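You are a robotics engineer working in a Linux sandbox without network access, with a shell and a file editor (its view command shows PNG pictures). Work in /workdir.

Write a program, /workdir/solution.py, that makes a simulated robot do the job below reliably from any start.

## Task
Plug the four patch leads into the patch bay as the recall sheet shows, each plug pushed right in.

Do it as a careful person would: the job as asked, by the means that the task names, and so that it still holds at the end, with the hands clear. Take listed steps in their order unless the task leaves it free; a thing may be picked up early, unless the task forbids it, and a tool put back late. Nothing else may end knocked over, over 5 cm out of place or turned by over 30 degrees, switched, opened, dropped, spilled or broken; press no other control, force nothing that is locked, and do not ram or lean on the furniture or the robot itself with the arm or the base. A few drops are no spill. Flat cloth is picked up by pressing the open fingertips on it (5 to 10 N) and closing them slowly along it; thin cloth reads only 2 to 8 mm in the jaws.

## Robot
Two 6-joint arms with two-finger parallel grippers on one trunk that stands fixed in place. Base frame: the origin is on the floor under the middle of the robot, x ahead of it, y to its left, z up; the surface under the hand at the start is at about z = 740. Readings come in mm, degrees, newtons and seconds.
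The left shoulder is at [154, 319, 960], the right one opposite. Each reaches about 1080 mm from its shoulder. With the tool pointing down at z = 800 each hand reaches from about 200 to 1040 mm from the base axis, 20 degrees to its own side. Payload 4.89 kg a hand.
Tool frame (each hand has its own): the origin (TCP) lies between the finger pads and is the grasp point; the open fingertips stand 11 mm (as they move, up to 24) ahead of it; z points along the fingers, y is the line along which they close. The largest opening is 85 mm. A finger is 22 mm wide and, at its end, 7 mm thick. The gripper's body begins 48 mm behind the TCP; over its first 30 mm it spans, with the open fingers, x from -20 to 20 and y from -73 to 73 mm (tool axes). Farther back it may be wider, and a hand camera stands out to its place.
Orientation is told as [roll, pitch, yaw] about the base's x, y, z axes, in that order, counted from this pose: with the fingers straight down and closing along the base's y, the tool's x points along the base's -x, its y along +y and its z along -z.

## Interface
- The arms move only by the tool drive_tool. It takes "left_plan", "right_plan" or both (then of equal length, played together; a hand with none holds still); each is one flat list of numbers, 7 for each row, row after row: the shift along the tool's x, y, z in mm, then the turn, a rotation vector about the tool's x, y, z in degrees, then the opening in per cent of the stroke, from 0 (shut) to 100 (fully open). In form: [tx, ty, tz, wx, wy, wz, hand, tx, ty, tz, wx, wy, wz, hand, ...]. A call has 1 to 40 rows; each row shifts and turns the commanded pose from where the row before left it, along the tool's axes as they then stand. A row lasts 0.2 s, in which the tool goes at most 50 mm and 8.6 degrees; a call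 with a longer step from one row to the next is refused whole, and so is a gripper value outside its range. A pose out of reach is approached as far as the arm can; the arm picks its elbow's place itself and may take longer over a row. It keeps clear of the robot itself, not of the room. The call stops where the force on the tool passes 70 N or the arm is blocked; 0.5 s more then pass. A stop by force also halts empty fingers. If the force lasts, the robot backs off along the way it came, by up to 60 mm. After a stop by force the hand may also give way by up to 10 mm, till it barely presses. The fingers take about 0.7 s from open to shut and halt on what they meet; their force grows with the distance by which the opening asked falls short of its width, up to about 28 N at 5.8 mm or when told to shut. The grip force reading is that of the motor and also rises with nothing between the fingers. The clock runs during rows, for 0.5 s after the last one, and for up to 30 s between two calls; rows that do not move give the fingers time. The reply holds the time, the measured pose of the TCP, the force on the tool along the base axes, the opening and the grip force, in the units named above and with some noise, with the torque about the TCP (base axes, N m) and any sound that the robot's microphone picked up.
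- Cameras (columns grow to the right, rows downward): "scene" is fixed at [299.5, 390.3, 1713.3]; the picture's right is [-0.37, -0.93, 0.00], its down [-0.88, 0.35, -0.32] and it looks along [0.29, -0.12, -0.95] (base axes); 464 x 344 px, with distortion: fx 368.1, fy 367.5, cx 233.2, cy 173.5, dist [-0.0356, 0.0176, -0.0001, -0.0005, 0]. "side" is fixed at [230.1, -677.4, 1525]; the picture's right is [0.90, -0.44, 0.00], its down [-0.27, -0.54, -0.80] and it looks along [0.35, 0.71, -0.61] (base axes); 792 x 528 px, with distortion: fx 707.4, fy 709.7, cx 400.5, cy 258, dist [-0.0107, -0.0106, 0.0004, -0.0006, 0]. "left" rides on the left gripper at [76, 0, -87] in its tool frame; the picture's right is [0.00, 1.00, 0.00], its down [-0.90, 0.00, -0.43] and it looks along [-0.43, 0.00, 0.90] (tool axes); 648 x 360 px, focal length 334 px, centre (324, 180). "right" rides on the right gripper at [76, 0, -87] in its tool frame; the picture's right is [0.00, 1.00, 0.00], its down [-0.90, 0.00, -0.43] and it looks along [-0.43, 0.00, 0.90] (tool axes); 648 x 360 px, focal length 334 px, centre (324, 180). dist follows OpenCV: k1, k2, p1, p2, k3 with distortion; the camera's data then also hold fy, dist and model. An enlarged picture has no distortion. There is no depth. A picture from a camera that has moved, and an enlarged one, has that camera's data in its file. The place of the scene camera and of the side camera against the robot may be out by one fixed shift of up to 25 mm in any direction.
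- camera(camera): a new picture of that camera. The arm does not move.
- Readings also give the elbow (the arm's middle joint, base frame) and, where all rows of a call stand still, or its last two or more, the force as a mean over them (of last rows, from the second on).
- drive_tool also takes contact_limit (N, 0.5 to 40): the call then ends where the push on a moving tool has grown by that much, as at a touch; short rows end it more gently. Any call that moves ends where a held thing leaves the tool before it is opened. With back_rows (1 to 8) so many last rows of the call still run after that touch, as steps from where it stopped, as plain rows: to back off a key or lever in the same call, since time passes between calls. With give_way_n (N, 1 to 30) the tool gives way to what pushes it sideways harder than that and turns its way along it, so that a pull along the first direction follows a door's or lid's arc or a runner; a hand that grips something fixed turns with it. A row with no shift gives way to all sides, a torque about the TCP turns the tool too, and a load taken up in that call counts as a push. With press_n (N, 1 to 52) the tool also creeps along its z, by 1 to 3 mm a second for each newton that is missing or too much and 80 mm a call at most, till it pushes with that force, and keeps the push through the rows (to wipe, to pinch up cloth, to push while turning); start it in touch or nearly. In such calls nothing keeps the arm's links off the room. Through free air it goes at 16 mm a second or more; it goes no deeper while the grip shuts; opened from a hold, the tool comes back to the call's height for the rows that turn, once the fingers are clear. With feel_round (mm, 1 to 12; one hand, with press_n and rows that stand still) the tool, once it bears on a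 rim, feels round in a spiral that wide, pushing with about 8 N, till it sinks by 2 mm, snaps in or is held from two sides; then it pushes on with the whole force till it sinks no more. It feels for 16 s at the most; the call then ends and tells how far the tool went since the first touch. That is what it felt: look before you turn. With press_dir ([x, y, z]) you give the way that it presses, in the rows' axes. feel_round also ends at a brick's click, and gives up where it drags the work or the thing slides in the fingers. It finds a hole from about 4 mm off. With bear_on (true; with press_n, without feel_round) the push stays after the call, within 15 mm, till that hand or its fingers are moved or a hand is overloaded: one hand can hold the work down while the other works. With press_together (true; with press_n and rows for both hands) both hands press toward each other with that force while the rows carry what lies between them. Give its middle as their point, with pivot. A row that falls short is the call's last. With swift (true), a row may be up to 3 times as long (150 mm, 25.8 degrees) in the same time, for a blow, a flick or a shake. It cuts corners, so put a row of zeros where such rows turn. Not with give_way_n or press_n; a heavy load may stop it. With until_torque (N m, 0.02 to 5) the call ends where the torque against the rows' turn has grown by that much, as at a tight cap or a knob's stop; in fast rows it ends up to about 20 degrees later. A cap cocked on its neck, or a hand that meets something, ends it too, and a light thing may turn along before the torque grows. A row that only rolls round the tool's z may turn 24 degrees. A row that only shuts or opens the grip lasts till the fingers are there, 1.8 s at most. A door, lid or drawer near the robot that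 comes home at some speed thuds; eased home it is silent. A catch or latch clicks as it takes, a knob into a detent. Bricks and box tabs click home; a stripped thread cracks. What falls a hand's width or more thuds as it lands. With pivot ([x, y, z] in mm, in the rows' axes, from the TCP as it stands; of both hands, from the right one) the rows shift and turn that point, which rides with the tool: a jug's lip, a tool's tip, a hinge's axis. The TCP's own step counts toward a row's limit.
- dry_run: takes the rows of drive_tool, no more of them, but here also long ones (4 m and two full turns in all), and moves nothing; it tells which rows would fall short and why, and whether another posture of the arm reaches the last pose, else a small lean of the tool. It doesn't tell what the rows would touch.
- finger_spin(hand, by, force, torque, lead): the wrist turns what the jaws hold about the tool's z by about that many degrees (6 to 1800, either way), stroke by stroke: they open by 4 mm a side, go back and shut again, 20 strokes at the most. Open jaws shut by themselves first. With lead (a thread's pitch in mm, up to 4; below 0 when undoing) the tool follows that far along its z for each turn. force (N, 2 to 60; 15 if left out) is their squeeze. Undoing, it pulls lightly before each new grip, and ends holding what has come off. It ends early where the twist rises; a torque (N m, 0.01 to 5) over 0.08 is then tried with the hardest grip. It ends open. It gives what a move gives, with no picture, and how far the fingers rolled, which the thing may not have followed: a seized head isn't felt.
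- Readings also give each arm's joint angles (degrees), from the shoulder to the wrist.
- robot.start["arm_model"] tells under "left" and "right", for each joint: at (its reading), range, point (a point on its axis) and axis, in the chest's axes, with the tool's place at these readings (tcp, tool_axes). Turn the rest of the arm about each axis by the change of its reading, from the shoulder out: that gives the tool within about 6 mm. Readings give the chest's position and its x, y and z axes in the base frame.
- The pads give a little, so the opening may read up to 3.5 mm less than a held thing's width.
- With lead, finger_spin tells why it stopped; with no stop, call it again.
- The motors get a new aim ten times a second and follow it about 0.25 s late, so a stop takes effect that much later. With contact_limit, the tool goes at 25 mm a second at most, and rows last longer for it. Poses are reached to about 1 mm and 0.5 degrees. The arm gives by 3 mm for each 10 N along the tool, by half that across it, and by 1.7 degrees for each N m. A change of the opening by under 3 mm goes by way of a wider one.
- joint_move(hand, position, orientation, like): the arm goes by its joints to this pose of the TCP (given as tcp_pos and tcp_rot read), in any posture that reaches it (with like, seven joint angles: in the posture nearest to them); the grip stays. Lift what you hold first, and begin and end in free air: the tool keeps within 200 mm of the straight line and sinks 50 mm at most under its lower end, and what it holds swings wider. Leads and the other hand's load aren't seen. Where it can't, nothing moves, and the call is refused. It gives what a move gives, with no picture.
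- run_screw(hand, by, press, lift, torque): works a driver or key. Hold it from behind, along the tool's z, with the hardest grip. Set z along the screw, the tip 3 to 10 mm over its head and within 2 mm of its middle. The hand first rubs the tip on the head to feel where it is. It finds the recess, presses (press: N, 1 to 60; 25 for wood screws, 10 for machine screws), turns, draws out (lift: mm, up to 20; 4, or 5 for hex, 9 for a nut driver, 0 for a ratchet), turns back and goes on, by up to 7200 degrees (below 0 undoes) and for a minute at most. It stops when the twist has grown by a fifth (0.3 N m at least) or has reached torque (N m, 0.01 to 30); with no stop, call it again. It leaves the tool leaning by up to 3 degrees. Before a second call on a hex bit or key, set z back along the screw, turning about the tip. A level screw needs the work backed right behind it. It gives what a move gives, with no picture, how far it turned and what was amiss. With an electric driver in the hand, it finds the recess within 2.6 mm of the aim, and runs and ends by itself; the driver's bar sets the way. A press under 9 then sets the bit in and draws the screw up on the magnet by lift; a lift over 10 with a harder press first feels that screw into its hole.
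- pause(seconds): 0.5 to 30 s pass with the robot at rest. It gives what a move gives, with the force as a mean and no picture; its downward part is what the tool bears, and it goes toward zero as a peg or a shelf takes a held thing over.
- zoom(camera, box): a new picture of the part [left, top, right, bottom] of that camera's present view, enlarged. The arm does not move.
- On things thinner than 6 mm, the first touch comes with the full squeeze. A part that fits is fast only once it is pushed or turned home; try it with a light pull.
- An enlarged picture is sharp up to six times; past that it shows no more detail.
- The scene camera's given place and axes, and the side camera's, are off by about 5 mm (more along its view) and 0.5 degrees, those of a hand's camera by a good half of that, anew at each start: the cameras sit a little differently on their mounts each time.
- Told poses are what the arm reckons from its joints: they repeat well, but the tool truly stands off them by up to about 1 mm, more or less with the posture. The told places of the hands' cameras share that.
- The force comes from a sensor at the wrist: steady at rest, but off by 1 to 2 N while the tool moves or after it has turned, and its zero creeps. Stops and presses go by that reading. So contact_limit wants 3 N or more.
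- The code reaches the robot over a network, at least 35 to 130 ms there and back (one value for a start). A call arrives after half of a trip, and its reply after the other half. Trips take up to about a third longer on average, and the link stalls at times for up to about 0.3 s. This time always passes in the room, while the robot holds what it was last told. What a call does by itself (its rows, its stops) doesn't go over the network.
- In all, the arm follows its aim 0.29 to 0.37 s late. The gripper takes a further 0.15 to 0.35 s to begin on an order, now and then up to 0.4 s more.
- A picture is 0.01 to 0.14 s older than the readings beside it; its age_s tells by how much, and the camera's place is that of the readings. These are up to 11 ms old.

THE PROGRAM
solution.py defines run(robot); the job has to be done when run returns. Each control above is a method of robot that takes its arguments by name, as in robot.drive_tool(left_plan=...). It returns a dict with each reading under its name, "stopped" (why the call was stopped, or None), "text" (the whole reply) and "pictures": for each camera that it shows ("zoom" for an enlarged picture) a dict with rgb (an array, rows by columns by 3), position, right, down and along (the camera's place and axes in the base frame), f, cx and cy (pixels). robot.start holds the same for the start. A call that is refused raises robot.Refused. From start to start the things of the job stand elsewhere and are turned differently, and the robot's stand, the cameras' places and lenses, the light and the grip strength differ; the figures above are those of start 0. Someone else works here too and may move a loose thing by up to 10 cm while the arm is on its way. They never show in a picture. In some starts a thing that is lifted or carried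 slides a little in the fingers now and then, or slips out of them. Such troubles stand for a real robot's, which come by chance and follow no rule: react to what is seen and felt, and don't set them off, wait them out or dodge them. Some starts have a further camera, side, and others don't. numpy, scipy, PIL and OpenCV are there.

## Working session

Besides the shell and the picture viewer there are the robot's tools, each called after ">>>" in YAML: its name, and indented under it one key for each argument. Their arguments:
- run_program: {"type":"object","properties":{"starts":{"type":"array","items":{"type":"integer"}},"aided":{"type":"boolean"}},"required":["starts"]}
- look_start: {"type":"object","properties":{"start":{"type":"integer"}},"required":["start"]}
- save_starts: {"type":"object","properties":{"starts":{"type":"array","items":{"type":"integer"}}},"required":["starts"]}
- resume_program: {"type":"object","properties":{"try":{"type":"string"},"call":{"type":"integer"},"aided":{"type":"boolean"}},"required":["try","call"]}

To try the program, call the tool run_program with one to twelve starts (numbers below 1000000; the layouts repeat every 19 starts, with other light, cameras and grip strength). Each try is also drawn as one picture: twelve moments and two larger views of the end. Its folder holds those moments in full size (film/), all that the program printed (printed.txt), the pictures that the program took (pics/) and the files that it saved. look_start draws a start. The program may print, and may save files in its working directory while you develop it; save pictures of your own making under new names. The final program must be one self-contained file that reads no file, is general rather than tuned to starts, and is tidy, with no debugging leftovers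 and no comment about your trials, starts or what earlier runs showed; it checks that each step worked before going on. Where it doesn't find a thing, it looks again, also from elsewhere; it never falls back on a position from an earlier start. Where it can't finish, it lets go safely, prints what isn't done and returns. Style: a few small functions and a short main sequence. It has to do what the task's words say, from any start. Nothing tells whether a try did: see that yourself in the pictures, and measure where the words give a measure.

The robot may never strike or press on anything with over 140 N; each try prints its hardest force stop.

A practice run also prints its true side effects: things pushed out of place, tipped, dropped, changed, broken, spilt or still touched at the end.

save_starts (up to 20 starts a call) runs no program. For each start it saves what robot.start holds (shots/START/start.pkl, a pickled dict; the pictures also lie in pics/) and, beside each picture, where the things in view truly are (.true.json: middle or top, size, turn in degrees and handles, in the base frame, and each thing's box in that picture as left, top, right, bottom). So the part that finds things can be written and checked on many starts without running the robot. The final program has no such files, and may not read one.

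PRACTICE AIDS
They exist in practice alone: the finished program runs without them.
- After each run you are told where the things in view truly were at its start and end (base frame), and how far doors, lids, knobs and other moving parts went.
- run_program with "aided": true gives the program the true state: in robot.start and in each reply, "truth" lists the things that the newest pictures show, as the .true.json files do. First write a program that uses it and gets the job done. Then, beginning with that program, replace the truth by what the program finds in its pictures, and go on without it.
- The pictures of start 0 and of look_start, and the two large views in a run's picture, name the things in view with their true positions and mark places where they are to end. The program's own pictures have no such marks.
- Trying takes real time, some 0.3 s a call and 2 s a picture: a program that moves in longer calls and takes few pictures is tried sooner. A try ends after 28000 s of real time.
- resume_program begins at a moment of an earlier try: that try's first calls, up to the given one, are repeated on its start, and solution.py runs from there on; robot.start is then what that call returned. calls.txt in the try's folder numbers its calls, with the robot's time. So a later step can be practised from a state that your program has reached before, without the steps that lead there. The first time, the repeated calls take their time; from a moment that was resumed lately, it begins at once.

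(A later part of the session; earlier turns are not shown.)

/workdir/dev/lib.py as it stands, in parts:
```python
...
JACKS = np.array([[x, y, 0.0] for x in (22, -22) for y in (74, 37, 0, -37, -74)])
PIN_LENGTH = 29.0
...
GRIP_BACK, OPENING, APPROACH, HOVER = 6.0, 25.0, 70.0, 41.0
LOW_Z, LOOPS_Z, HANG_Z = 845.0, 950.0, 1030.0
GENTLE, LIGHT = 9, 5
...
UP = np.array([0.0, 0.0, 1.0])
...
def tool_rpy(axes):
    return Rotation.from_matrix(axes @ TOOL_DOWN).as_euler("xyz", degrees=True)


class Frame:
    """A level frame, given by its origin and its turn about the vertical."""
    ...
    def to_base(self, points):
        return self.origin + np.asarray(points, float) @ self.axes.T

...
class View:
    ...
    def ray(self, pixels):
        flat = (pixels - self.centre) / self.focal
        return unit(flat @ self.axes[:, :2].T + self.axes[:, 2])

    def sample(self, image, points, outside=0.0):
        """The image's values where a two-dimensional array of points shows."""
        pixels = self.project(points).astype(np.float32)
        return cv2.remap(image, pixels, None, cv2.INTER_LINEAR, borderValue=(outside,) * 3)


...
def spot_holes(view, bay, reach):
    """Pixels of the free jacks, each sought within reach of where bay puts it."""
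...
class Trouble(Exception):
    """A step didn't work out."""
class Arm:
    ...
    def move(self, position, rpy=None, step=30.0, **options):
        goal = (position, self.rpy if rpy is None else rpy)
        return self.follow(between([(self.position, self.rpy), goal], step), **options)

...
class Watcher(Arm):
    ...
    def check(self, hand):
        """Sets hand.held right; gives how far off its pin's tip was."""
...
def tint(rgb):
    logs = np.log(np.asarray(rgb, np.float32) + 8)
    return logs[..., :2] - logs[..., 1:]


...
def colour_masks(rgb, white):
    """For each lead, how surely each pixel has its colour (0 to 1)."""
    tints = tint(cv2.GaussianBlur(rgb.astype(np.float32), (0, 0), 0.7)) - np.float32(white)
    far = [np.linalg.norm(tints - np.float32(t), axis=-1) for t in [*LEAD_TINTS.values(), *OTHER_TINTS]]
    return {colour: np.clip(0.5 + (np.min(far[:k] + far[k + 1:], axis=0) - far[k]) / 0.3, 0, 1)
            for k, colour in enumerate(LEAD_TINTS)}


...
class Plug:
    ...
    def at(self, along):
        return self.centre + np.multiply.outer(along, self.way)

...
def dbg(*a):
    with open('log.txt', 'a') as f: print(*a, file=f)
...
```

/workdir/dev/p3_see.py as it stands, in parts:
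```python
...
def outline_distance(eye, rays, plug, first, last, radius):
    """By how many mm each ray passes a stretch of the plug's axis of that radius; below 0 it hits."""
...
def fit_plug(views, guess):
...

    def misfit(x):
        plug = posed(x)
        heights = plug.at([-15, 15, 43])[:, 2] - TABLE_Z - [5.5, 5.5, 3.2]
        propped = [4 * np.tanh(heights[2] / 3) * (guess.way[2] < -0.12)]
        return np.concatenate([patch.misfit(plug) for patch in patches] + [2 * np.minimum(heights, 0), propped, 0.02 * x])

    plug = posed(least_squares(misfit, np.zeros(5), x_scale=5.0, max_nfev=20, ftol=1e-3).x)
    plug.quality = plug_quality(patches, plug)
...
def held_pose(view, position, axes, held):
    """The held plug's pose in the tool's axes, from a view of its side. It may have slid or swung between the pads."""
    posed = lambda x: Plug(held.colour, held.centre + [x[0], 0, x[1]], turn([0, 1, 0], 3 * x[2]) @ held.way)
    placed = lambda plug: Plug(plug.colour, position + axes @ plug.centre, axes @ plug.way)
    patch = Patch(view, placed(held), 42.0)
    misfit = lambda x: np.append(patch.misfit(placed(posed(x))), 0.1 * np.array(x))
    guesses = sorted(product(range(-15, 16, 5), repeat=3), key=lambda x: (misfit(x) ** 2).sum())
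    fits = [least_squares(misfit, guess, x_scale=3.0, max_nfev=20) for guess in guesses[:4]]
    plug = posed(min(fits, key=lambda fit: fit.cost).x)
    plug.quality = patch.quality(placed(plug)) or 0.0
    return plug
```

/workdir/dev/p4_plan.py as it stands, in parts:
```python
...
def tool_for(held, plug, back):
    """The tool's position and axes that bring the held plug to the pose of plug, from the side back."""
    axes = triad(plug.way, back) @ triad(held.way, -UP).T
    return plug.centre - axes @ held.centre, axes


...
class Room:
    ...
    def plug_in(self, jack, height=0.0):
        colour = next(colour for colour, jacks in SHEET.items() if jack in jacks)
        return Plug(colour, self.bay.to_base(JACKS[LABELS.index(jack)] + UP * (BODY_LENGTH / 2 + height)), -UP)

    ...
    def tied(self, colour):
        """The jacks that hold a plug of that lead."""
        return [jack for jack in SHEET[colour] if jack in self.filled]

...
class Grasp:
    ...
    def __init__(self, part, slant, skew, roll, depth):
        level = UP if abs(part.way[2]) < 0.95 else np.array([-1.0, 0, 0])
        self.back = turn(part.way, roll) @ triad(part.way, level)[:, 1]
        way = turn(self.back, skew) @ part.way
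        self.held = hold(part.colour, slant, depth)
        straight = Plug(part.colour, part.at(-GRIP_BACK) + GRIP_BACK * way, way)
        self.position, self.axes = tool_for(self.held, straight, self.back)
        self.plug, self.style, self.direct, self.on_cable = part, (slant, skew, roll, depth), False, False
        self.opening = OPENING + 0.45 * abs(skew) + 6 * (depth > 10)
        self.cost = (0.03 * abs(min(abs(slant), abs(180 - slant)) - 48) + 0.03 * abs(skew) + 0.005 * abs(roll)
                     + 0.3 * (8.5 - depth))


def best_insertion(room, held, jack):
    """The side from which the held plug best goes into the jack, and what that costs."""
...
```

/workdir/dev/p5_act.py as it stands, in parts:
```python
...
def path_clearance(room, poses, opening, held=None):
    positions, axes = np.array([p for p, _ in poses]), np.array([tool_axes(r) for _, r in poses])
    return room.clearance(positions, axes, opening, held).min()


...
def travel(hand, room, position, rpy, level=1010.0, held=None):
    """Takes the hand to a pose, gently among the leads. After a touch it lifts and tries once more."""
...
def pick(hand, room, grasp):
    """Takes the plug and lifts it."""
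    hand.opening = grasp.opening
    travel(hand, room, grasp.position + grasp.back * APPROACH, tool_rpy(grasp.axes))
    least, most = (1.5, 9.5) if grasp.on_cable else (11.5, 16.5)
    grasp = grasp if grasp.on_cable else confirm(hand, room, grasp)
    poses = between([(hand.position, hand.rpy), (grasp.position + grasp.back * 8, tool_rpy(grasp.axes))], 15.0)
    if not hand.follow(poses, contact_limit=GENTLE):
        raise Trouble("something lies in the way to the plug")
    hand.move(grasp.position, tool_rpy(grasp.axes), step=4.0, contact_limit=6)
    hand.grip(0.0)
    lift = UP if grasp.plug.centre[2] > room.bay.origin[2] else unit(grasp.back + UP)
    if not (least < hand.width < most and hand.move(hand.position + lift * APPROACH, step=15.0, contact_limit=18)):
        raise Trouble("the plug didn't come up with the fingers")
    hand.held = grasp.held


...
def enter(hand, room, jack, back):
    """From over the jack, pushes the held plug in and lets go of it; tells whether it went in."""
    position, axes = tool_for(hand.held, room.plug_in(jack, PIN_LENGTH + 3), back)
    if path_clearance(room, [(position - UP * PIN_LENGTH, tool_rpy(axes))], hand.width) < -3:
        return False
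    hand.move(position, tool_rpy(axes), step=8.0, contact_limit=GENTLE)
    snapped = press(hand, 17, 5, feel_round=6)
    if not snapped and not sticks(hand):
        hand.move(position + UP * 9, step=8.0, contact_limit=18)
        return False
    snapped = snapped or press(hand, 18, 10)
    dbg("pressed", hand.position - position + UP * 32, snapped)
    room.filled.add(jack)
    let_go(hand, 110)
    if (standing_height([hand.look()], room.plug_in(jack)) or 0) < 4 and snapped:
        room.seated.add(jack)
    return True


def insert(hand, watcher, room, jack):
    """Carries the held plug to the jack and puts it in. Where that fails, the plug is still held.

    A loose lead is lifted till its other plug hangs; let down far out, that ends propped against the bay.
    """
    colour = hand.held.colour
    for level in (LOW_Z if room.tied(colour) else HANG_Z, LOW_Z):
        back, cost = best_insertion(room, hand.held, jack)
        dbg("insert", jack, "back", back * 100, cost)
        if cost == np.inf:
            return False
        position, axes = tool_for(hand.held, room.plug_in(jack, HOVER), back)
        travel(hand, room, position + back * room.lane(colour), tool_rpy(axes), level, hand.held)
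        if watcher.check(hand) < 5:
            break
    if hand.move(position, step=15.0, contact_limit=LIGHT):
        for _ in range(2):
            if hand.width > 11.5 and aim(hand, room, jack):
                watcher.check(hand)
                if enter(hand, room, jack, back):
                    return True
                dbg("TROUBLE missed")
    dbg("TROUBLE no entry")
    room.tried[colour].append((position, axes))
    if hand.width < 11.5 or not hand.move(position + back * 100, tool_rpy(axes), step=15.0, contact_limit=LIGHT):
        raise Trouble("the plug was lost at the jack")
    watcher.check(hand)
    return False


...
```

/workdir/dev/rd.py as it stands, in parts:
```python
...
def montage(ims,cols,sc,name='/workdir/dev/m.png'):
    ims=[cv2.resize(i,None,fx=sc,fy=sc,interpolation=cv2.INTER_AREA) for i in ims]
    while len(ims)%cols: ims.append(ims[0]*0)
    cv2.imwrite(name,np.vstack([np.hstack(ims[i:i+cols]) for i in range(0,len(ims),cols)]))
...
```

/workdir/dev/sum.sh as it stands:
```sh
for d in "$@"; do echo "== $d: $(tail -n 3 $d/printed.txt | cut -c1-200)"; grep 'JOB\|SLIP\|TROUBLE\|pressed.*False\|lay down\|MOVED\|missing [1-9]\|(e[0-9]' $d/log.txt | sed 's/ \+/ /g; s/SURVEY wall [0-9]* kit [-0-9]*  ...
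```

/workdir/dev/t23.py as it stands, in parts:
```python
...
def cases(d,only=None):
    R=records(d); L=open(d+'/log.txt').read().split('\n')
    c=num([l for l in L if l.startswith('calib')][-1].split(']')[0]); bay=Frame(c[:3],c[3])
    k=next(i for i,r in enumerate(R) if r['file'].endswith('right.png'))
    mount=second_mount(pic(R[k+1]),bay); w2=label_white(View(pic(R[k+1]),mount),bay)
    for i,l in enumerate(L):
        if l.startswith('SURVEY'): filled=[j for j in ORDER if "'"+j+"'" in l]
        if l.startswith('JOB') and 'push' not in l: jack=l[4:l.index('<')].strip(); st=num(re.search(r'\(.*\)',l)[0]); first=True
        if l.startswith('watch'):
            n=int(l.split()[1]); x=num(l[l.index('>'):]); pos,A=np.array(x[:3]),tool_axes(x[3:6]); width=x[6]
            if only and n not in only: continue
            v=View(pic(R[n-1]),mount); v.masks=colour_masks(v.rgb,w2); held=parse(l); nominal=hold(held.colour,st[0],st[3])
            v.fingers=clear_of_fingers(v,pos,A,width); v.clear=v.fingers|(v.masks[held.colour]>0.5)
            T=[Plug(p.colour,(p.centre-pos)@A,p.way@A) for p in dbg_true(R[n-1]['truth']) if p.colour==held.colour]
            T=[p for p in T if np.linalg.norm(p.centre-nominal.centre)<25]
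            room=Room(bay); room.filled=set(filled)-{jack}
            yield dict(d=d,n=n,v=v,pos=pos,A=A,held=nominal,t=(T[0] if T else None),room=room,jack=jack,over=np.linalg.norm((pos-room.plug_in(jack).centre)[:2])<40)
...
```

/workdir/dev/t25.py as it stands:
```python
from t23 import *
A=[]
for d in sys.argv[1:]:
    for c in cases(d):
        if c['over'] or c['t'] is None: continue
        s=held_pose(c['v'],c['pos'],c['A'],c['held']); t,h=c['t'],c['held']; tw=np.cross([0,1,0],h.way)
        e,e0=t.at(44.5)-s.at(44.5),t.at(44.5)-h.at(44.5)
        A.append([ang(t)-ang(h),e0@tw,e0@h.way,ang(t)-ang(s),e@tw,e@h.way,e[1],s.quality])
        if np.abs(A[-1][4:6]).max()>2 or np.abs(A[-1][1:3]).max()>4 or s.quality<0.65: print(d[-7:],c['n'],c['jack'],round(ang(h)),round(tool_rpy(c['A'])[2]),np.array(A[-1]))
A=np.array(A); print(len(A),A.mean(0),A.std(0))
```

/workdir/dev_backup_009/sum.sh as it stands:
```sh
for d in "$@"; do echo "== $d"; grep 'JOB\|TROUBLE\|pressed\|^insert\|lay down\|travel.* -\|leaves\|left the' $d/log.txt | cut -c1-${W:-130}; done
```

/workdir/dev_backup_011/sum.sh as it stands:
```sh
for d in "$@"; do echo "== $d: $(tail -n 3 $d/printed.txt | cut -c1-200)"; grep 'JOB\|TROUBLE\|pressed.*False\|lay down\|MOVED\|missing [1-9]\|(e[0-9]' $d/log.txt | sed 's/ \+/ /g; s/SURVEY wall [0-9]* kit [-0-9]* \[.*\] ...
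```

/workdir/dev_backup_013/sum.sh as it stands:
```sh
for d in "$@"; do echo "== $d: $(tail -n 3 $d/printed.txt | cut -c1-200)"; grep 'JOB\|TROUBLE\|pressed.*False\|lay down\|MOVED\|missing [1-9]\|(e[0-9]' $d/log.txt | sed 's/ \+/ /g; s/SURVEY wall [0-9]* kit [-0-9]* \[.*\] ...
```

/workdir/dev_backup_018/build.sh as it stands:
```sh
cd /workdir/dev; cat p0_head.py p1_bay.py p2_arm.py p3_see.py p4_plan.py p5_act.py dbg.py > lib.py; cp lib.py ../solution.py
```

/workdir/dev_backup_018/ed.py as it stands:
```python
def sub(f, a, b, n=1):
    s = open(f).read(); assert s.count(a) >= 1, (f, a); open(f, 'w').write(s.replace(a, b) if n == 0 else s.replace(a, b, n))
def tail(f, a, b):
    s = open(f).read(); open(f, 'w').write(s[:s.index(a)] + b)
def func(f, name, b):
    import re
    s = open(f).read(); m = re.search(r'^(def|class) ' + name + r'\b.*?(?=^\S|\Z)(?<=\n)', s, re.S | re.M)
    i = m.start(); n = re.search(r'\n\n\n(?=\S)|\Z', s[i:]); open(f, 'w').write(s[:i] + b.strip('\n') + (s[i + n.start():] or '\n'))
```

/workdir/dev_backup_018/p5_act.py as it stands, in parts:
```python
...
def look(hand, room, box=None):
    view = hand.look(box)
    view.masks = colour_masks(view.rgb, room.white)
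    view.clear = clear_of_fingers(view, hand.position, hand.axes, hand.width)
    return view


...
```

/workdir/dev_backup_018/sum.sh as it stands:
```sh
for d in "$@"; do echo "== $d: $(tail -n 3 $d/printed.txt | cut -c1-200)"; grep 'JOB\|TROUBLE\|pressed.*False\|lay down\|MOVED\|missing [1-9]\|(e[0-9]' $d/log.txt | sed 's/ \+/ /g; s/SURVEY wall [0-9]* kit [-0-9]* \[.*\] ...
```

```bash
cd /workdir/dev; python3 - <<'E'
from ed import *
func('p5_act.py','insert','''
def insert(hand, watcher, room, jack):
    """Carries the held plug to the jack and puts it in. Where that fails, the plug is still held.

    A loose lead is lifted till its other plug hangs; let down far out, that ends propped against the bay.
    """
    colour = hand.held.colour
    for level in (LOW_Z if room.tied(colour) else HANG_Z, LOW_Z, LOW_Z):
        back, cost = best_insertion(room, hand.held, jack)
        dbg("insert", jack, "back", back * 100, cost)
        if cost == np.inf:
            break
        position, axes = tool_for(hand.held, room.plug_in(jack, HOVER), back)
        lane, rpy = position + back * room.lane(colour), tool_rpy(axes)
        travel(hand, room, lane, rpy, level, hand.held)
        if hand.width > 11.5 and watcher.check(hand) < 5:
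            if hand.move(position, step=15.0, contact_limit=LIGHT) and aim(hand, room) and enter(hand, room, jack, back):
                return True
            dbg("TROUBLE no entry")
            room.tried[colour].append((position, axes))
            hand.move(lane, rpy, step=15.0, contact_limit=LIGHT)
        if hand.width < 11.5 or np.linalg.norm(hand.position - lane) > 10:
            raise Trouble("the plug was lost on its way")
    return False
''')
func('p5_act.py','aim','''
def aim(hand, room):
    """Whether the bay is about where it was seen; sets it right where its jacks show a little off."""
    view = hand.look()
    holes = spot_holes(view, room.bay, 8)
    if holes:
        rays = view.ray(np.array(list(holes.values())))
        places = view.position + rays * (room.bay.origin - view.position)[2] / rays[:, 2:]
        shift = np.median(places - room.bay.to_base(JACKS[list(holes)]), axis=0)
        dbg("aim", shift, len(holes))
        if len(holes) > 1 and np.linalg.norm(shift) > 2:
            room.bay = Frame(room.bay.origin + shift, room.bay.yaw)
    return bool(holes)
''')
sub('p5_act.py','''    if path_clearance(room, [(position - UP * PIN_LENGTH, tool_rpy(axes))], hand.width) < -3:
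        return False
''','')
sub('p5_act.py','''    if not (least < hand.width < most and hand.move(hand.position + lift * APPROACH, step=15.0, contact_limit=18)):
        raise''','''    lifted = least < hand.width < most + 4 and hand.move(hand.position + lift * APPROACH, step=15.0, contact_limit=18)
    if not (lifted and least < hand.width < most):
        raise''')
sub('p4_plan.py','''        self.cost = (0.03 * abs(min(abs(slant), abs(180 - slant)) - 48) + 0.03 * abs(skew) + 0.005 * abs(roll)
                     + 0.3 * (8.5 - depth))''','''        self.cost = (0.03 * abs(min(abs(slant), abs(180 - slant)) - 48) + 0.005 * abs(roll) + 0.3 * (8.5 - depth)
                     + (0.03 + 0.1 * abs(part.way[2])) * abs(skew))''')
E
sh build.sh; python3 -c "import lib"
```

```text
(no output)
```

>>> run_program:
  starts: [10,12,13,15,17]
  aided: true

```text
start 10: the program ran to its end; ended at 818 s after 293 calls; force stops 0; side effects: none; picture: runs/021_start10/film.png
truly, at the start (base frame, mm): red patch lead middle [688.0, 331.0, 744.0]; red plug middle [581.0, 288.0, 747.0], turned -106.0 degrees; red plug middle [573.0, 335.0, 747.0], turned -121.0 degrees; yellow patch lead middle [856.0, 516.0, 744.0]; yellow plug middle [778.0, 430.0, 747.0], turned -81.0 degrees; yellow plug middle [750.0, 469.0, 747.0], turned 141.0 degrees; blue patch lead middle [715.0, 126.0, 744.0]; blue plug middle [699.0, 12.0, 747.0], turned 165.0 degrees; blue plug middle [654.0, 29.0, 747.0], turned 169.0 degrees; green patch lead middle [551.0, 130.0, 744.0]; green plug middle [596.0, 24.0, 747.0], turned -36.0 degrees; green plug middle [549.0, 15.0, 747.0], turned -36.0 degrees; slider cap middle [640.0, -100.0, 747.0], turned -90.0 degrees;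 thumb nut middle [575.0, -100.0, 747.0], turned 90.0 degrees; thumb nut middle [640.0, -155.0, 747.0], turned 90.0 degrees; knob middle [575.0, -155.0, 748.0], turned -90.0 degrees
truly, at the end (base frame, mm): red patch lead middle [826.0, 166.0, 896.0]; red plug middle [772.0, 162.0, 796.0], turned 3.0 degrees; red plug middle [815.0, 201.0, 796.0], turned 0.0 degrees; yellow patch lead middle [826.0, 97.0, 897.0]; yellow plug middle [776.0, 51.0, 796.0], turned 3.0 degrees; yellow plug middle [816.0, 164.0, 796.0], turned -25.0 degrees; blue patch lead middle [835.0, 89.0, 853.0]; blue plug middle [774.0, 125.0, 796.0], turned -2.0 degrees; blue plug middle [817.0, 127.0, 796.0], turned -60.0 degrees; green patch lead middle [823.0, 131.0, 894.0]; green plug middle [820.0, 53.0, 796.0], turned 6.0 degrees; green plug middle [771.0, 199.0, 796.0], turned -12.0 degrees; synth case middle [770.0, -365.0, 770.0], turned -90.0 degrees; knob middle [640.0, -210.0, 748.0], turned -90.0 degrees; envelope module middle [770.0, -185.0, 763.0], turned -90.0 degrees; power board middle [635.0, -365.0, 747.0], turned -88.0 degrees
All four leads are plugged in.

start 12: the program ran to its end; ended at 658 s after 246 calls; force stops 0; side effects: none; picture: runs/021_start12/film.png
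truly, at the start (base frame, mm): red patch lead middle [715.0, 295.0, 744.0]; red plug middle [598.0, 297.0, 747.0], turned -117.0 degrees; red plug middle [615.0, 342.0, 747.0], turned 180.0 degrees; yellow patch lead middle [838.0, 428.0, 744.0]; yellow plug middle [723.0, 433.0, 747.0], turned -132.0 degrees; yellow plug middle [735.0, 480.0, 747.0], turned 90.0 degrees; blue patch lead middle [649.0, 195.0, 744.0]; blue plug middle [690.0, 87.0, 747.0], turned -92.0 degrees; blue plug middle [644.0, 80.0, 747.0], turned -166.0 degrees; green patch lead middle [623.0, 81.0, 744.0]; green plug middle [634.0, -34.0, 747.0], turned -39.0 degrees; green plug middle [593.0, -9.0, 747.0], turned 160.0 degrees; thumb nut middle [575.0, -100.0, 747.0], turned 90.0 degrees; knob middle [575.0, -155.0, 748.0], turned -90.0 degrees; slider cap middle [640.0, -100.0, 747.0], turned -90.0 degrees; thumb nut middle [640.0, -155.0, 747.0], turned 90.0 degrees
truly, at the end (base frame, mm): red patch lead middle [841.0, 249.0, 886.0]; red plug middle [788.0, 198.0, 796.0], turned 9.0 degrees; red plug middle [828.0, 239.0, 796.0], turned 3.0 degrees; yellow patch lead middle [842.0, 138.0, 899.0]; yellow plug middle [800.0, 88.0, 796.0], turned 14.0 degrees; yellow plug middle [832.0, 203.0, 796.0], turned -20.0 degrees; blue patch lead middle [850.0, 202.0, 836.0]; blue plug middle [836.0, 166.0, 796.0], turned 9.0 degrees; blue plug middle [792.0, 161.0, 796.0], turned -55.0 degrees; green patch lead middle [845.0, 184.0, 880.0]; green plug middle [844.0, 92.0, 796.0], turned 12.0 degrees; green plug middle [784.0, 235.0, 796.0], turned -42.0 degrees; envelope module middle [770.0, -185.0, 763.0], turned -90.0 degrees; knob middle [640.0, -210.0, 748.0], turned -90.0 degrees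; synth case middle [770.0, -365.0, 770.0], turned -90.0 degrees; thumb nut middle [640.0, -155.0, 747.0], turned 90.0 degrees
All four leads are plugged in.

start 13: the program ran to its end; ended at 918 s after 337 calls; force stops 0; side effects: none; picture: runs/021_start13/film.png
truly, at the start (base frame, mm): red patch lead middle [908.0, 314.0, 744.0]; red plug middle [795.0, 289.0, 747.0], turned -115.0 degrees; red plug middle [795.0, 337.0, 747.0], turned -130.0 degrees; yellow patch lead middle [834.0, 513.0, 744.0]; yellow plug middle [728.0, 467.0, 747.0], turned -106.0 degrees; yellow plug middle [718.0, 514.0, 747.0], turned 116.0 degrees; blue patch lead middle [707.0, 180.0, 744.0]; blue plug middle [728.0, 67.0, 747.0], turned -129.0 degrees; blue plug middle [680.0, 68.0, 747.0], turned -176.0 degrees; green patch lead middle [653.0, 90.0, 744.0]; green plug middle [660.0, -28.0, 747.0], turned -23.0 degrees; green plug middle [615.0, -13.0, 747.0], turned -59.0 degrees; thumb nut middle [625.0, -100.0, 747.0], turned 90.0 degrees; knob middle [625.0, -155.0, 748.0], turned -90.0 degrees; slider cap middle [690.0, -100.0, 747.0], turned -90.0 degrees; thumb nut middle [690.0, -155.0, 747.0], turned 90.0 degrees
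truly, at the end (base frame, mm): red patch lead middle [861.0, 161.0, 855.0]; red plug middle [819.0, 166.0, 796.0], turned 79.0 degrees; red plug middle [852.0, 213.0, 796.0], turned 11.0 degrees; yellow patch lead middle [882.0, 120.0, 899.0]; yellow plug middle [848.0, 59.0, 796.0], turned 28.0 degrees; yellow plug middle [862.0, 178.0, 796.0], turned -22.0 degrees; blue patch lead middle [891.0, 156.0, 884.0]; blue plug middle [872.0, 141.0, 796.0], turned 15.0 degrees; blue plug middle [829.0, 130.0, 796.0], turned 1.0 degrees; green patch lead middle [865.0, 153.0, 862.0]; green plug middle [891.0, 70.0, 796.0], turned 17.0 degrees; green plug middle [810.0, 202.0, 796.0], turned -64.0 degrees; knob middle [690.0, -210.0, 748.0], turned -90.0 degrees; envelope module middle [820.0, -185.0, 763.0], turned -90.0 degrees; thumb nut middle [690.0, -155.0, 747.0], turned 90.0 degrees; power board middle [685.0, -365.0, 747.0], turned -88.0 degrees
All four leads are plugged in.

start 15: the program ran to its end; ended at 773 s after 291 calls; force stops 0; side effects: none; picture: runs/021_start15/film.png
truly, at the start (base frame, mm): red patch lead middle [679.0, 310.0, 744.0]; red plug middle [563.0, 289.0, 747.0], turned -104.0 degrees; red plug middle [570.0, 336.0, 747.0], turned -127.0 degrees; yellow patch lead middle [723.0, 519.0, 744.0]; yellow plug middle [621.0, 467.0, 747.0], turned -103.0 degrees; yellow plug middle [608.0, 514.0, 747.0], turned 119.0 degrees; blue patch lead middle [592.0, 107.0, 744.0]; blue plug middle [644.0, 4.0, 747.0], turned -115.0 degrees; blue plug middle [597.0, -8.0, 747.0], turned -33.0 degrees; green patch lead middle [429.0, 137.0, 744.0]; green plug middle [488.0, 37.0, 747.0], turned -19.0 degrees; green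 plug middle [442.0, 22.0, 747.0], turned -3.0 degrees; slider cap middle [540.0, -100.0, 747.0], turned -90.0 degrees; thumb nut middle [475.0, -100.0, 747.0], turned 90.0 degrees; oscillator module middle [670.0, -100.0, 763.0], turned -90.0 degrees; thumb nut middle [540.0, -155.0, 747.0], turned 90.0 degrees
truly, at the end (base frame, mm): red patch lead middle [737.0, 246.0, 895.0]; red plug middle [686.0, 210.0, 796.0], turned 33.0 degrees; red plug middle [725.0, 252.0, 796.0], turned 5.0 degrees; yellow patch lead middle [716.0, 178.0, 861.0]; yellow plug middle [697.0, 100.0, 796.0], turned 88.0 degrees; yellow plug middle [729.0, 215.0, 796.0], turned -32.0 degrees; blue patch lead middle [749.0, 155.0, 887.0]; blue plug middle [690.0, 173.0, 796.0], turned 35.0 degrees; blue plug middle [733.0, 178.0, 796.0], turned 6.0 degrees; green patch lead middle [737.0, 177.0, 892.0]; green plug middle [741.0, 105.0, 796.0], turned 6.0 degrees; green plug middle [681.0, 247.0, 796.0], turned -41.0 degrees; envelope module middle [670.0, -185.0, 763.0], turned -90.0 degrees; knob middle [540.0, -210.0, 748.0], turned -90.0 degrees; thumb nut middle [540.0, -155.0, 747.0], turned 90.0 degrees; synth case middle [670.0, -365.0, 770.0], turned -90.0 degrees
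All four leads are plugged in.

start 17: the program ran to its end; ended at 869 s after 310 calls; force stops 0; side effects: none; picture: runs/021_start17/film.png
truly, at the start (base frame, mm): red patch lead middle [692.0, 349.0, 744.0]; red plug middle [575.0, 340.0, 747.0], turned -116.0 degrees; red plug middle [591.0, 385.0, 747.0], turned -160.0 degrees; yellow patch lead middle [720.0, 585.0, 744.0]; yellow plug middle [633.0, 509.0, 747.0], turned -88.0 degrees; yellow plug middle [609.0, 551.0, 747.0], turned 134.0 degrees; blue patch lead middle [600.0, 142.0, 744.0]; blue plug middle [652.0, 38.0, 747.0], turned 3.0 degrees; blue plug middle [605.0, 30.0, 747.0], turned -13.0 degrees; green patch lead middle [453.0, 330.0, 744.0]; green plug middle [489.0, 220.0, 747.0], turned -41.0 degrees; green plug middle [441.0, 215.0, 747.0], turned -42.0 degrees; thumb nut middle [475.0, -50.0, 747.0], turned 90.0 degrees; slider cap middle [540.0, -50.0, 747.0], turned -90.0 degrees; knob middle [475.0, -105.0, 748.0], turned -90.0 degrees; thumb nut middle [540.0, -105.0, 747.0], turned 90.0 degrees
truly, at the end (base frame, mm): red patch lead middle [726.0, 272.0, 833.0]; red plug middle [689.0, 255.0, 796.0], turned -50.0 degrees; red plug middle [738.0, 285.0, 796.0], turned -13.0 degrees; yellow patch lead middle [705.0, 201.0, 844.0]; yellow plug middle [671.0, 146.0, 796.0], turned -6.0 degrees; yellow plug middle [732.0, 248.0, 796.0], turned -39.0 degrees; blue patch lead middle [732.0, 216.0, 899.0]; blue plug middle [683.0, 219.0, 796.0], turned 12.0 degrees; blue plug middle [726.0, 212.0, 796.0], turned 11.0 degrees; green patch lead middle [707.0, 211.0, 840.0]; green plug middle [715.0, 139.0, 796.0], turned 0.0 degrees; green plug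 middle [694.0, 292.0, 796.0], turned -71.0 degrees; envelope module middle [670.0, -135.0, 763.0], turned -90.0 degrees; knob middle [540.0, -160.0, 748.0], turned -90.0 degrees; thumb nut middle [540.0, -105.0, 747.0], turned 90.0 degrees; synth case middle [670.0, -315.0, 770.0], turned -90.0 degrees
All four leads are plugged in.
```

```bash
cd /workdir/dev; W=110 sh sum.sh ../runs/021*
```

```text
== ../runs/021_start10: All four leads are plugged in.
JOB KEYS <blue [657.2 38.4 747. ] [-33. -94. 0.] q0.98> (45, 0, 0, 6.3) True False 1.4
SLIP 12 az 2 pitch -29.9 tip 24.7 8.7 q0.69 | err 0.8 -1.8 -1.9 y 0.2
lay down at <blue [610.5 74.7 747. ] [ 0. -100. 0.] q1.00>
JOB KEYS <blue [601.7 185.2 747. ] [ 78. -63. -0.] q0.99> (55, 0, 0, 6.3) True False 1.3
JOB CH 1 <blue [702.3 106.4 757.4] [-40. 85. -33.] q0.99> (45, 0, -25, 8.5) True False 0.5
JOB AMP <green [593.9 33. 747. ] [ 19. -98. 0.] q1.00> (45, 0, 0, 6.3) True False 0.8
JOB BASS <yellow [760.6 475.8 747. ] [-82. -57. -0.] q0.95> (-30, 0, -8, 4.0) False False 7.7
lay down at <yellow [590.5 74.7 747. ] [ 0. -100. 0.] q1.00>
JOB BASS <yellow [596.4 88.1 747. ] [ 13. -99. 0.] q0.98> (45, 0, 0, 6.3) True False 1.0
JOB CH 3 <yellow [714.1 178.2 769.9] [-47. 63. -61.] q0.96> (55, 0, -25, 8.5) True False 1.0
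JOB MIC <red [576.1 309.4 747. ] [-99. -15. 0.] q1.00> (35, 0, 0, 6.3) True False 1.7
JOB COMP <red [705.7 156.9 773.4] [-70. 18. -70.] q1.00> (45, 0, -8, 8.5) True False 0.6
JOB ECHO <green [718.1 103.9 775.6] [-60. -31. -74.] q1.00> (45, 0, 25, 8.5) True False 0.4
== ../runs/021_start12: All four leads are plugged in.
JOB KEYS <blue [689.1 98.6 747. ] [ 15. -99. 0.] q1.00> (35, 0, 0, 6.3) True False 1.4
JOB CH 1 <blue [641.5 177.6 759.2] [-73. -57. -37.] q0.99> (45, 0, 8, 8.5) True False 0.1
JOB AMP <green [639.3 -25.2 747. ] [-51. -86. 0.] q1.00> (45, 15, 0, 6.3) True False 3.0
JOB BASS <yellow [747.7 476.5 747. ] [-95. 31. -0.] q0.92> (45, -15, 0, 6.3) True False 6.2
SLIP 36 az -24 pitch -1.5 tip 1.5 5.7 q0.99 | err -0.2 0.0 0.4 y -0.7
JOB CH 3 <yellow [735.4 192.8 768.8] [-62. 52. -59.] q0.94> (55, 0, -25, 8.5) True False 2.0
JOB MIC <red [625.6 338.1 747. ] [-93. 36. -0.] q1.00> (35, 0, 0, 6.3) True False 2.3
JOB COMP <red [733. 211. 770.1] [-78. 9. -63.] q1.00> (35, 0, -8, 8.5) True False 0.7
JOB ECHO <green [728.5 152. 767.7] [-82. -7. -57.] q1.00> (45, 0, 0, 8.5) True False 0.4
== ../runs/021_start13: All four leads are plugged in.
JOB KEYS <blue [728.9 78.3 747. ] [ -2. -100. -0.] q0.97> (45, 0, 0, 6.3) True False 0.9
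JOB CH 1 <blue [763.7 165. 768.7] [-67. -45. -59.] q0.99> (45, 0, 25, 8.5) True False 0.7
SLIP 20 az 15 pitch -9.3 tip 10.4 -7.4 q0.72 | err 7.2 -8.2 8.9 y -1.3
lay down at <blue [750.3 68.2 767.3] [-77. -21. -60.] q1.00>
JOB CH 1 <blue [776.6 130.3 769.3] [-44. -66. -61.] q1.00> (45, 0, 45, 8.5) True False 1.6
SLIP 26 az 15 pitch -10.8 tip 12.1 -6.9 q0.74 | err 8.7 -10.2 9.4 y -1.1
lay down at <blue [750.3 68.2 767.3] [-77. -21. -60.] q1.00>
JOB CH 1 <blue [775.5 134.1 769.2] [-45. -65. -61.] q1.00> (35, -30, 25, 8.5) True False 3.7
SLIP 32 az 15 pitch -5.1 tip 2.2 5.7 q0.61 | err -0.3 0.8 -0.3 y -0.5
JOB AMP <green [663.7 -17.1 747. ] [-32. -95. 0.] q1.00> (45, 0, 0, 6.3) True False 2.0
JOB BASS <yellow [741.6 469. 747. ] [-99. -17. -0.] q0.91> (210, 30, 0, 6.3) False False 15.4
lay down at <yellow [646. 261.6 747. ] [ 0. 100. 0.] q1.00>
JOB BASS <yellow [736.8 190.4 747. ] [65. 76. 0.] q0.98> (35, 0, 0, 6.3) True False 2.9
JOB CH 3 <yellow [762.9 164.8 766.2] [-61. 59. -53.] q0.97> (45, 0, -25, 6.3) True False 2.1
JOB MIC <red [807.8 337.2 747. ] [-100. -5. 0.] q0.98> (22, 0, 0, 6.3) True False 1.6
pressed [0.8 0. 2. ] False
JOB push home MIC [-96.6 -25.8 -0. ] 0.0011782993769786556
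JOB COMP <red [708.8 140. 757.1] [-90. -28. -32.] q0.99> (45, 0, 8, 8.5) True False 0.2
JOB ECHO <green [756.6 100.4 765.6] [-72. -46. -52.] q1.00> (35, 0, 8, 8.5) True False 0.4
== ../runs/021_start15: All four leads are plugged in.
JOB KEYS <blue [595. 3. 747.] [ 26. -97. -0.] q0.97> (45, 0, 0, 6.3) True False 0.8
JOB CH 1 <blue [640.1 118. 769.2] [-78. 14. -61.] q0.99> (35, 0, -8, 8.5) True False 0.8
JOB AMP <green [484.5 48. 747. ] [ 31. -95. 0.] q1.00> (45, 0, 0, 6.3) True False 0.8
JOB BASS <yellow [620.9 516.4 750.4] [-97. -18. -17.] q0.94> (-30, 30, -8, 8.5) False False 9.5
lay down at <yellow [506.9 126. 747. ] [ 0. -100. 0.] q1.00>
JOB BASS <yellow [514.7 135.5 747. ] [ 11. -99. 0.] q0.98> (55, 0, 0, 6.3) True False 1.3
JOB CH 3 <yellow [560.8 219.2 758.4] [-91. 27. -32.] q0.96> (45, 0, 0, 8.5) True False 0.1
JOB MIC <red [580.5 310.8 747. ] [-100. -8. 0.] q0.97> (22, 0, 0, 6.3) True False 1.9
pressed [-0.1 0.8 5.3] False
JOB push home MIC [-99.4 -10.5 -0. ] 0.05512300741590214
JOB COMP <red [629.2 217.5 769.1] [-80. 1. -61.] q0.99> (35, 0, 0, 8.5) True False 1.5
JOB ECHO <green [632.7 177.2 782.6] [-87. -12. -48.] q1.00> (35, 0, 8, 8.5) True False 0.9
== ../runs/021_start17: All four leads are plugged in.
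JOB KEYS <blue [603.9 38.9 747. ] [ 16. -99. 0.] q1.00> (45, 0, 0, 6.3) True False 1.1
JOB CH 1 <blue [620.5 169.8 769. ] [-73. 32. -60.] q1.00> (35, 0, -8, 8.5) True False 0.7
JOB AMP <green [488.3 229.6 747. ] [ 10. -99. -0.] q1.00> (45, 0, 0, 6.3) True False 0.9
JOB BASS <yellow [621.5 555. 747. ] [-89. -46. -0.] q0.92> (210, 30, 0, 6.3) False False 8.9
lay down at <yellow [500.8 140. 747. ] [ 0. -100. 0.] q1.00>
JOB BASS <yellow [510.3 158.3 747. ] [ 21. -98. 0.] q0.98> (55, 0, 0, 6.3) True False 1.1
JOB CH 3 <yellow [645.9 288.1 770.1] [-43. 66. -62.] q0.96> (45, 15, -45, 8.5) True False 3.2
JOB MIC <red [601.8 372.2 747. ] [-97. 23. -0.] q0.98> (45, 0, 0, 6.3) False False 6.2
lay down at <red [500.8 165. 747. ] [ 0. -100. 0.] q1.00>
JOB MIC <red [503.5 163.3 747. ] [ 2. -100. -0.] q0.99> (55, 0, 0, 6.3) True False 1.0
pressed [-1.8 0.6 0.6] False
JOB push home MIC [-87.4 48.6 -0. ] 0.24
JOB COMP <red [649. 332. 769.4] [-61. 51. -61.] q0.99> (45, 0, -25, 8.5) True False 0.5
JOB ECHO <green [621.6 175.2 768.9] [-78. -18. -60.] q1.00> (35, 0, 8, 8.5) True False 0.9
```

```bash
cd /workdir/dev; python3 t25.py ../runs/021*; python3 t23.py 021_start13:20,26,32,33 021_start10:12 021_start12:36 021_start13:12 021_start15:20
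```

```text
start10 12 KEYS 45 2 [-29.1  23.2  -5.6   0.7  -2.6  -0.8   0.2   0.7]
start10 18 KEYS 55 2 [ 8.3 -5.2  0.6 -0.2 -1.9 -0.6 -0.   0.8]
start10 26 CH 1 45 2 [-1.3  0.4  1.4 -0.1 -2.1 -0.1  0.5  0.7]
start10 47 BASS 45 -28 [-0.   0.6  1.7  0.6 -2.4 -1.7  0.9  1. ]
start12 36 BASS 45 -24 [-1.7  1.7  6.1 -0.2  0.1  0.4 -0.7  1. ]
start12 37 BASS 45 -24 [-2.9  2.8  6.  -1.8  1.3  0.2 -0.4  1. ]
start13 12 KEYS 45 15 [-2.1  2.4  0.7  0.   0.6 -0.6 -1.1  0.6]
start13 20 CH 1 45 15 [-2.1  2.4  1.2  7.2 -6.7 10.1 -1.3  0.7]
start13 26 CH 1 45 15 [-2.1  2.4  2.1  9.  -8.4 11.1 -1.1  0.7]
start13 32 CH 1 35 15 [-5.4  3.5  5.1 -0.3  0.8 -0.4 -0.5  0.6]
start13 33 CH 1 35 16 [-5.6  3.5  4.8 -0.1  0.5 -1.  -1.4  0.6]
start13 83 COMP 45 5 [ 1.8 -0.4  1.5  0.7 -0.  -1.1 -0.4  0.6]
41 [-2.   1.8  1.5  0.1 -0.2  0.1 -0.   0.8] [4.8 3.7 1.8 1.9 2.  2.5 0.8 0.1]
```

View /workdir/dev/m.png

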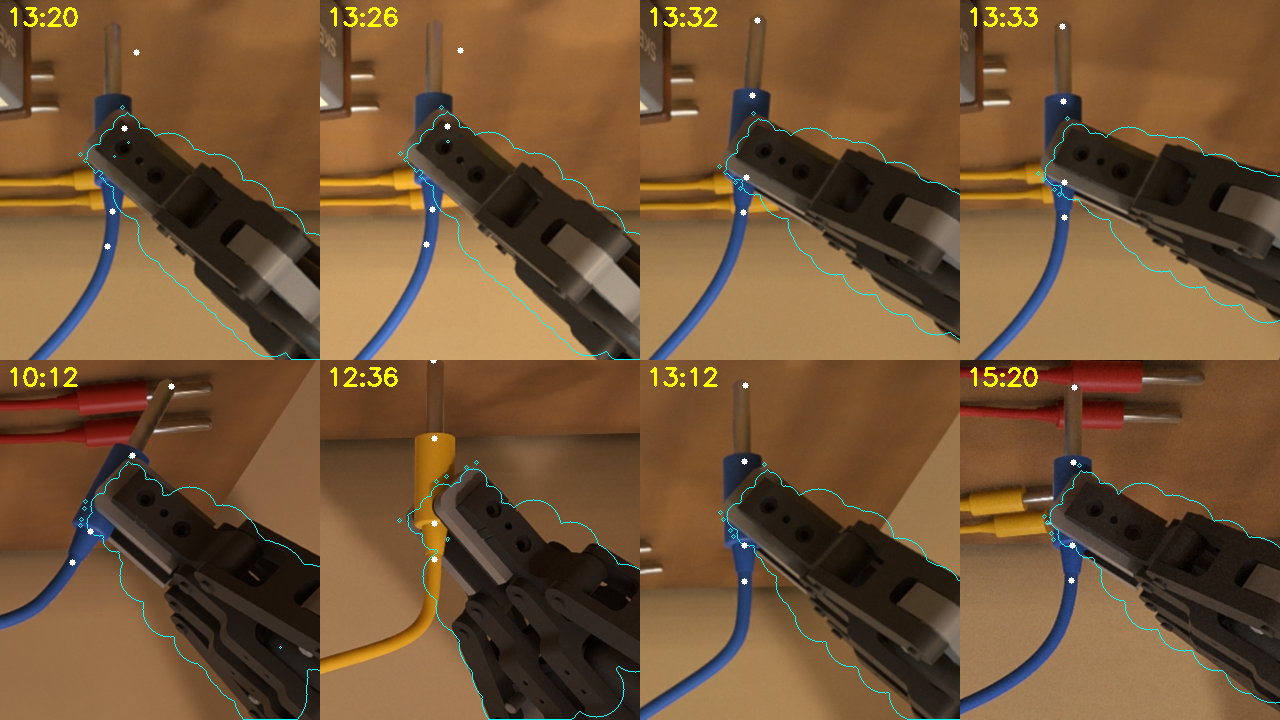

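```bash
cd /workdir/dev; cat > t26.py <<'E'
from t23 import *
for d in sys.argv[1:]:
    for c in cases(d):
        if c['over'] or c['t'] is None: continue
        v,t=c['v'],c['t']; P=lambda u:(c['pos']+t.at(np.array(u,float))@c['A'].T)[None]
        f=v.sample(v.rgb,P([10,11,12,13])).reshape(-1,3).mean(0); m=v.sample(v.masks[t.colour],P([10,11,12,13])).mean()
        pin=v.sample(v.rgb,P([22,26,30,34])).reshape(-1,3).mean(0); fin=np.median(v.rgb[v.fingers==0],0)
        if m<0.9: print(d[-7:],c['n'],t.colour,f,np.round(100*(tint(f)-v.white)),round(float(m),2),'pin',np.round(100*(tint(pin)-v.white)),'finger',fin,np.round(100*(tint(fin)-v.white)))
E
sed -i 's/v.masks=colour_masks(v.rgb,w2);/v.masks=colour_masks(v.rgb,w2); v.white=w2;/' t23.py; python3 t26.py ../runs/02[01]*
```

```text
_start2 21 blue [26.5 30.5 40.8] [-20. -40.] 0.84 pin [19. 19.] finger [39. 32. 25.] [7. 3.]
_start8 21 blue [25.2 24.8 35.5] [-15. -45.] 0.76 pin [21. 24.] finger [39. 29. 23.] [7. 1.]
_start8 53 yellow [82.5 47.8 12. ] [32. 86.] 0.7 pin [20. 36.] finger [37. 26. 20.] [11.  3.]
_start9 21 blue [39.2 38.8 43. ] [ -7. -23.] 0.47 pin [19. 30.] finger [41. 35. 29.] [5. 1.]
_start9 62 yellow [73.5 52.  22.2] [22. 55.] 0.36 pin [22. 31.] finger [41. 34. 28.] [7. 2.]
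_start9 67 yellow [69.8 49.5 23.8] [22. 46.] 0.28 pin [22. 30.] finger [41. 34. 28.] [7. 2.]
start10 12 blue [65.8 48.  34.5] [14. 12.] 0.0 pin [22. 26.] finger [38. 28. 22.] [11.  3.]
start12 20 blue [31.2 34.  46. ] [-20. -40.] 0.8 pin [19. 13.] finger [48. 37. 30.] [8. 2.]
start12 61 red [95.5 27.5 17. ] [94. 21.] 0.82 pin [21. 20.] finger [49. 38. 31.] [8. 2.]
start13 12 blue [34.  31.  33.8] [ -0. -23.] 0.28 pin [25. 37.] finger [43. 34. 26.] [12.  5.]
start13 20 blue [70.8 50.8 39.2] [22.  6.] 0.0 pin [18. 27.] finger [49. 40. 30.] [10.  7.]
start13 26 blue [67.2 52.8 47.5] [14. -7.] 0.13 pin [19. 21.] finger [58. 48. 36.] [9. 8.]
start13 33 blue [28.8 34.2 46.5] [-21. -42.] 0.86 pin [22. 24.] finger [50. 42. 32.] [7. 6.]
start13 41 green [50.8 45.2 21. ] [ 2. 45.] 0.25 pin [26. 39.] finger [43. 35. 26.] [10.  7.]
start13 62 yellow [76.2 53.  26.8] [25. 40.] 0.15 pin [26. 33.] finger [54. 44. 32.] [10. 10.]
start13 83 red [90.5 31.5 17. ] [84. 30.] 0.68 pin [23. 19.] finger [51. 41. 31.] [11.  7.]
start13 91 green [56.5 58.2 29.8] [-10.  40.] 0.5 pin [24. 29.] finger [61. 50. 38.] [10.  7.]
start15 20 blue [39.8 36.2 41. ] [ -2. -23.] 0.47 pin [22. 27.] finger [41. 34. 28.] [5. 3.]
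start17 12 blue [31.2 30.  36.2] [-11. -32.] 0.64 pin [26. 30.] finger [42. 32. 25.] [8. 2.]
```

```bash
cd /workdir/dev; cat > t27.py <<'E'
from t23 import *
ims=[]
O=list(lib.OTHER_TINTS)
for a in sys.argv[1:]:
    d,ns=a.split(':')
    for c in cases('../runs/'+d,[int(n) for n in ns.split(',')]):
        v=c['v']; col=c['held'].colour
        lib.OTHER_TINTS=O[2:]; m2=colour_masks(v.rgb,v.white)[col]; lib.OTHER_TINTS=O
        g=lambda m:cv2.cvtColor(np.uint8(m*255),cv2.COLOR_GRAY2BGR)
        ims.append(np.vstack([x[60:240,250:400] for x in (cv2.convertScaleAbs(v.rgb[...,::-1],alpha=1.8),g(v.masks[col]),g(m2))]))
montage(ims,8,1.2)
E
python3 t27.py 021_start13:12,20,26,41,62,83 020_start9:62,21
```

```text
(no output)
```

View /workdir/dev/m.png

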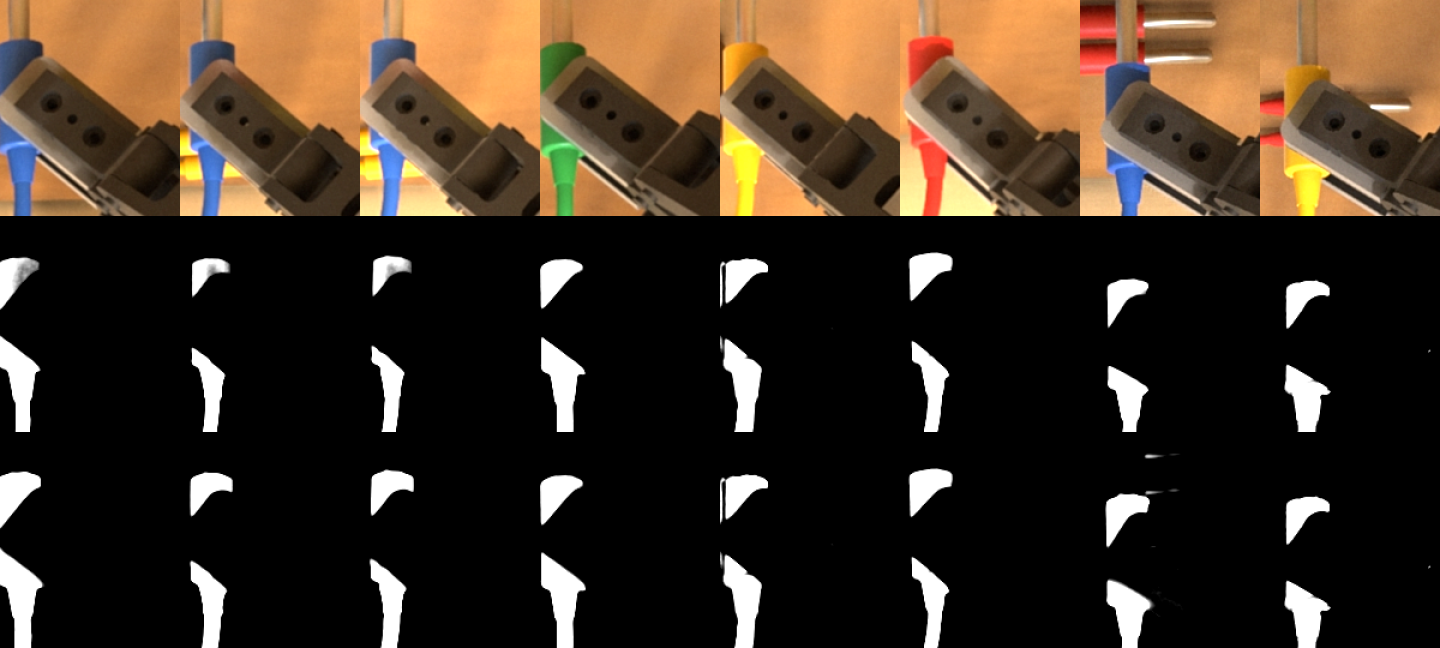

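```bash
cd /workdir/dev; python3 - <<'E'
from ed import *
sub('p3_see.py','''    misfit = lambda x: np.append(patch.misfit(placed(posed(x))), 0.1 * np.array(x))
''','''
    def misfit(x):
        plug = placed(posed(x))
        off_cable = np.clip(outline_distance(patch.eye, patch.rays, plug, -70, -28, 12) / 2, 0, 1)
        return np.append(patch.misfit(plug) * off_cable, 0.1 * np.array(x))

''')
E
sh build.sh; python3 t25.py ../runs/02[01]*
```

```text
_start1 21 CH 1 45 -2 [ 0.6 -1.6 -0.4  0.9 -2.4 -1.6 -0.3  0.8]
_start1 39 BASS 45 -42 [-0.3 -0.6  5.5  2.2 -3.  -2.5 -1.9  1. ]
_start1 49 CH 3 45 -2 [ 1.9 -2.1  1.4  0.7 -2.4 -2.2 -0.1  0.8]
_start2 95 COMP 22 6 [-8.5  6.9  4.4 -0.8  0.5 -0.4  0.5  0.8]
_start4 62 MIC 45 -8 [-5.2  4.7  2.7 -1.9  1.2 -1.5  0.   0.9]
_start4 72 COMP 35 -8 [-1.5 -5.7 -0.5 -1.6  1.3 -1.   0.4  0.9]
_start4 73 COMP 35 -8 [-0.2 -7.2 -0.5 -0.  -0.6 -1.2  0.2  0.9]
_start9 30 AMP 55 7 [  0.2  -0.4  -0.  -18.2  25.4 -18.6   0.    0.1]
start10 12 KEYS 45 2 [-29.1  23.2  -5.6   0.5  -2.5  -0.9   0.2   0.7]
start10 18 KEYS 55 2 [ 8.3 -5.2  0.6  6.1 -6.1 -2.1 -0.   0.7]
start10 26 CH 1 45 2 [-1.3  0.4  1.4  0.  -2.2 -0.2  0.5  0.7]
start10 47 BASS 45 -28 [-0.   0.6  1.7  0.6 -2.4 -2.1  0.9  1. ]
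start12 28 AMP 45 6 [ -3.2   2.9   1.8  -4.4  13.6 -19.8   0.4  -0.1]
start12 36 BASS 45 -24 [-1.7  1.7  6.1  0.2 -0.2  0.1 -0.7  1. ]
start12 37 BASS 45 -24 [-2.9  2.8  6.  -1.6  1.2 -0.1 -0.4  1. ]
start13 12 KEYS 45 15 [-2.1  2.4  0.7 -0.1  0.7 -0.8 -1.1  0.6]
start13 20 CH 1 45 15 [-2.1  2.4  1.2 -1.5  1.7 -0.7 -1.3  0.5]
start13 26 CH 1 45 15 [-2.1  2.4  2.1 -0.5  0.5 -0.1 -1.1  0.5]
start13 32 CH 1 35 15 [-5.4  3.5  5.1  0.1  0.5 -0.5 -0.5  0.6]
start13 33 CH 1 35 16 [-5.6  3.5  4.8 -0.8  1.  -1.1 -1.4  0.6]
start13 83 COMP 45 5 [ 1.8 -0.4  1.5  0.6  0.1 -1.2 -0.4  0.6]
79 [-1.5  0.9  1.2 -0.3  0.3 -1.2 -0.1  0.8] [3.8 3.3 1.6 2.4 3.5 3.  0.8 0.2]
```

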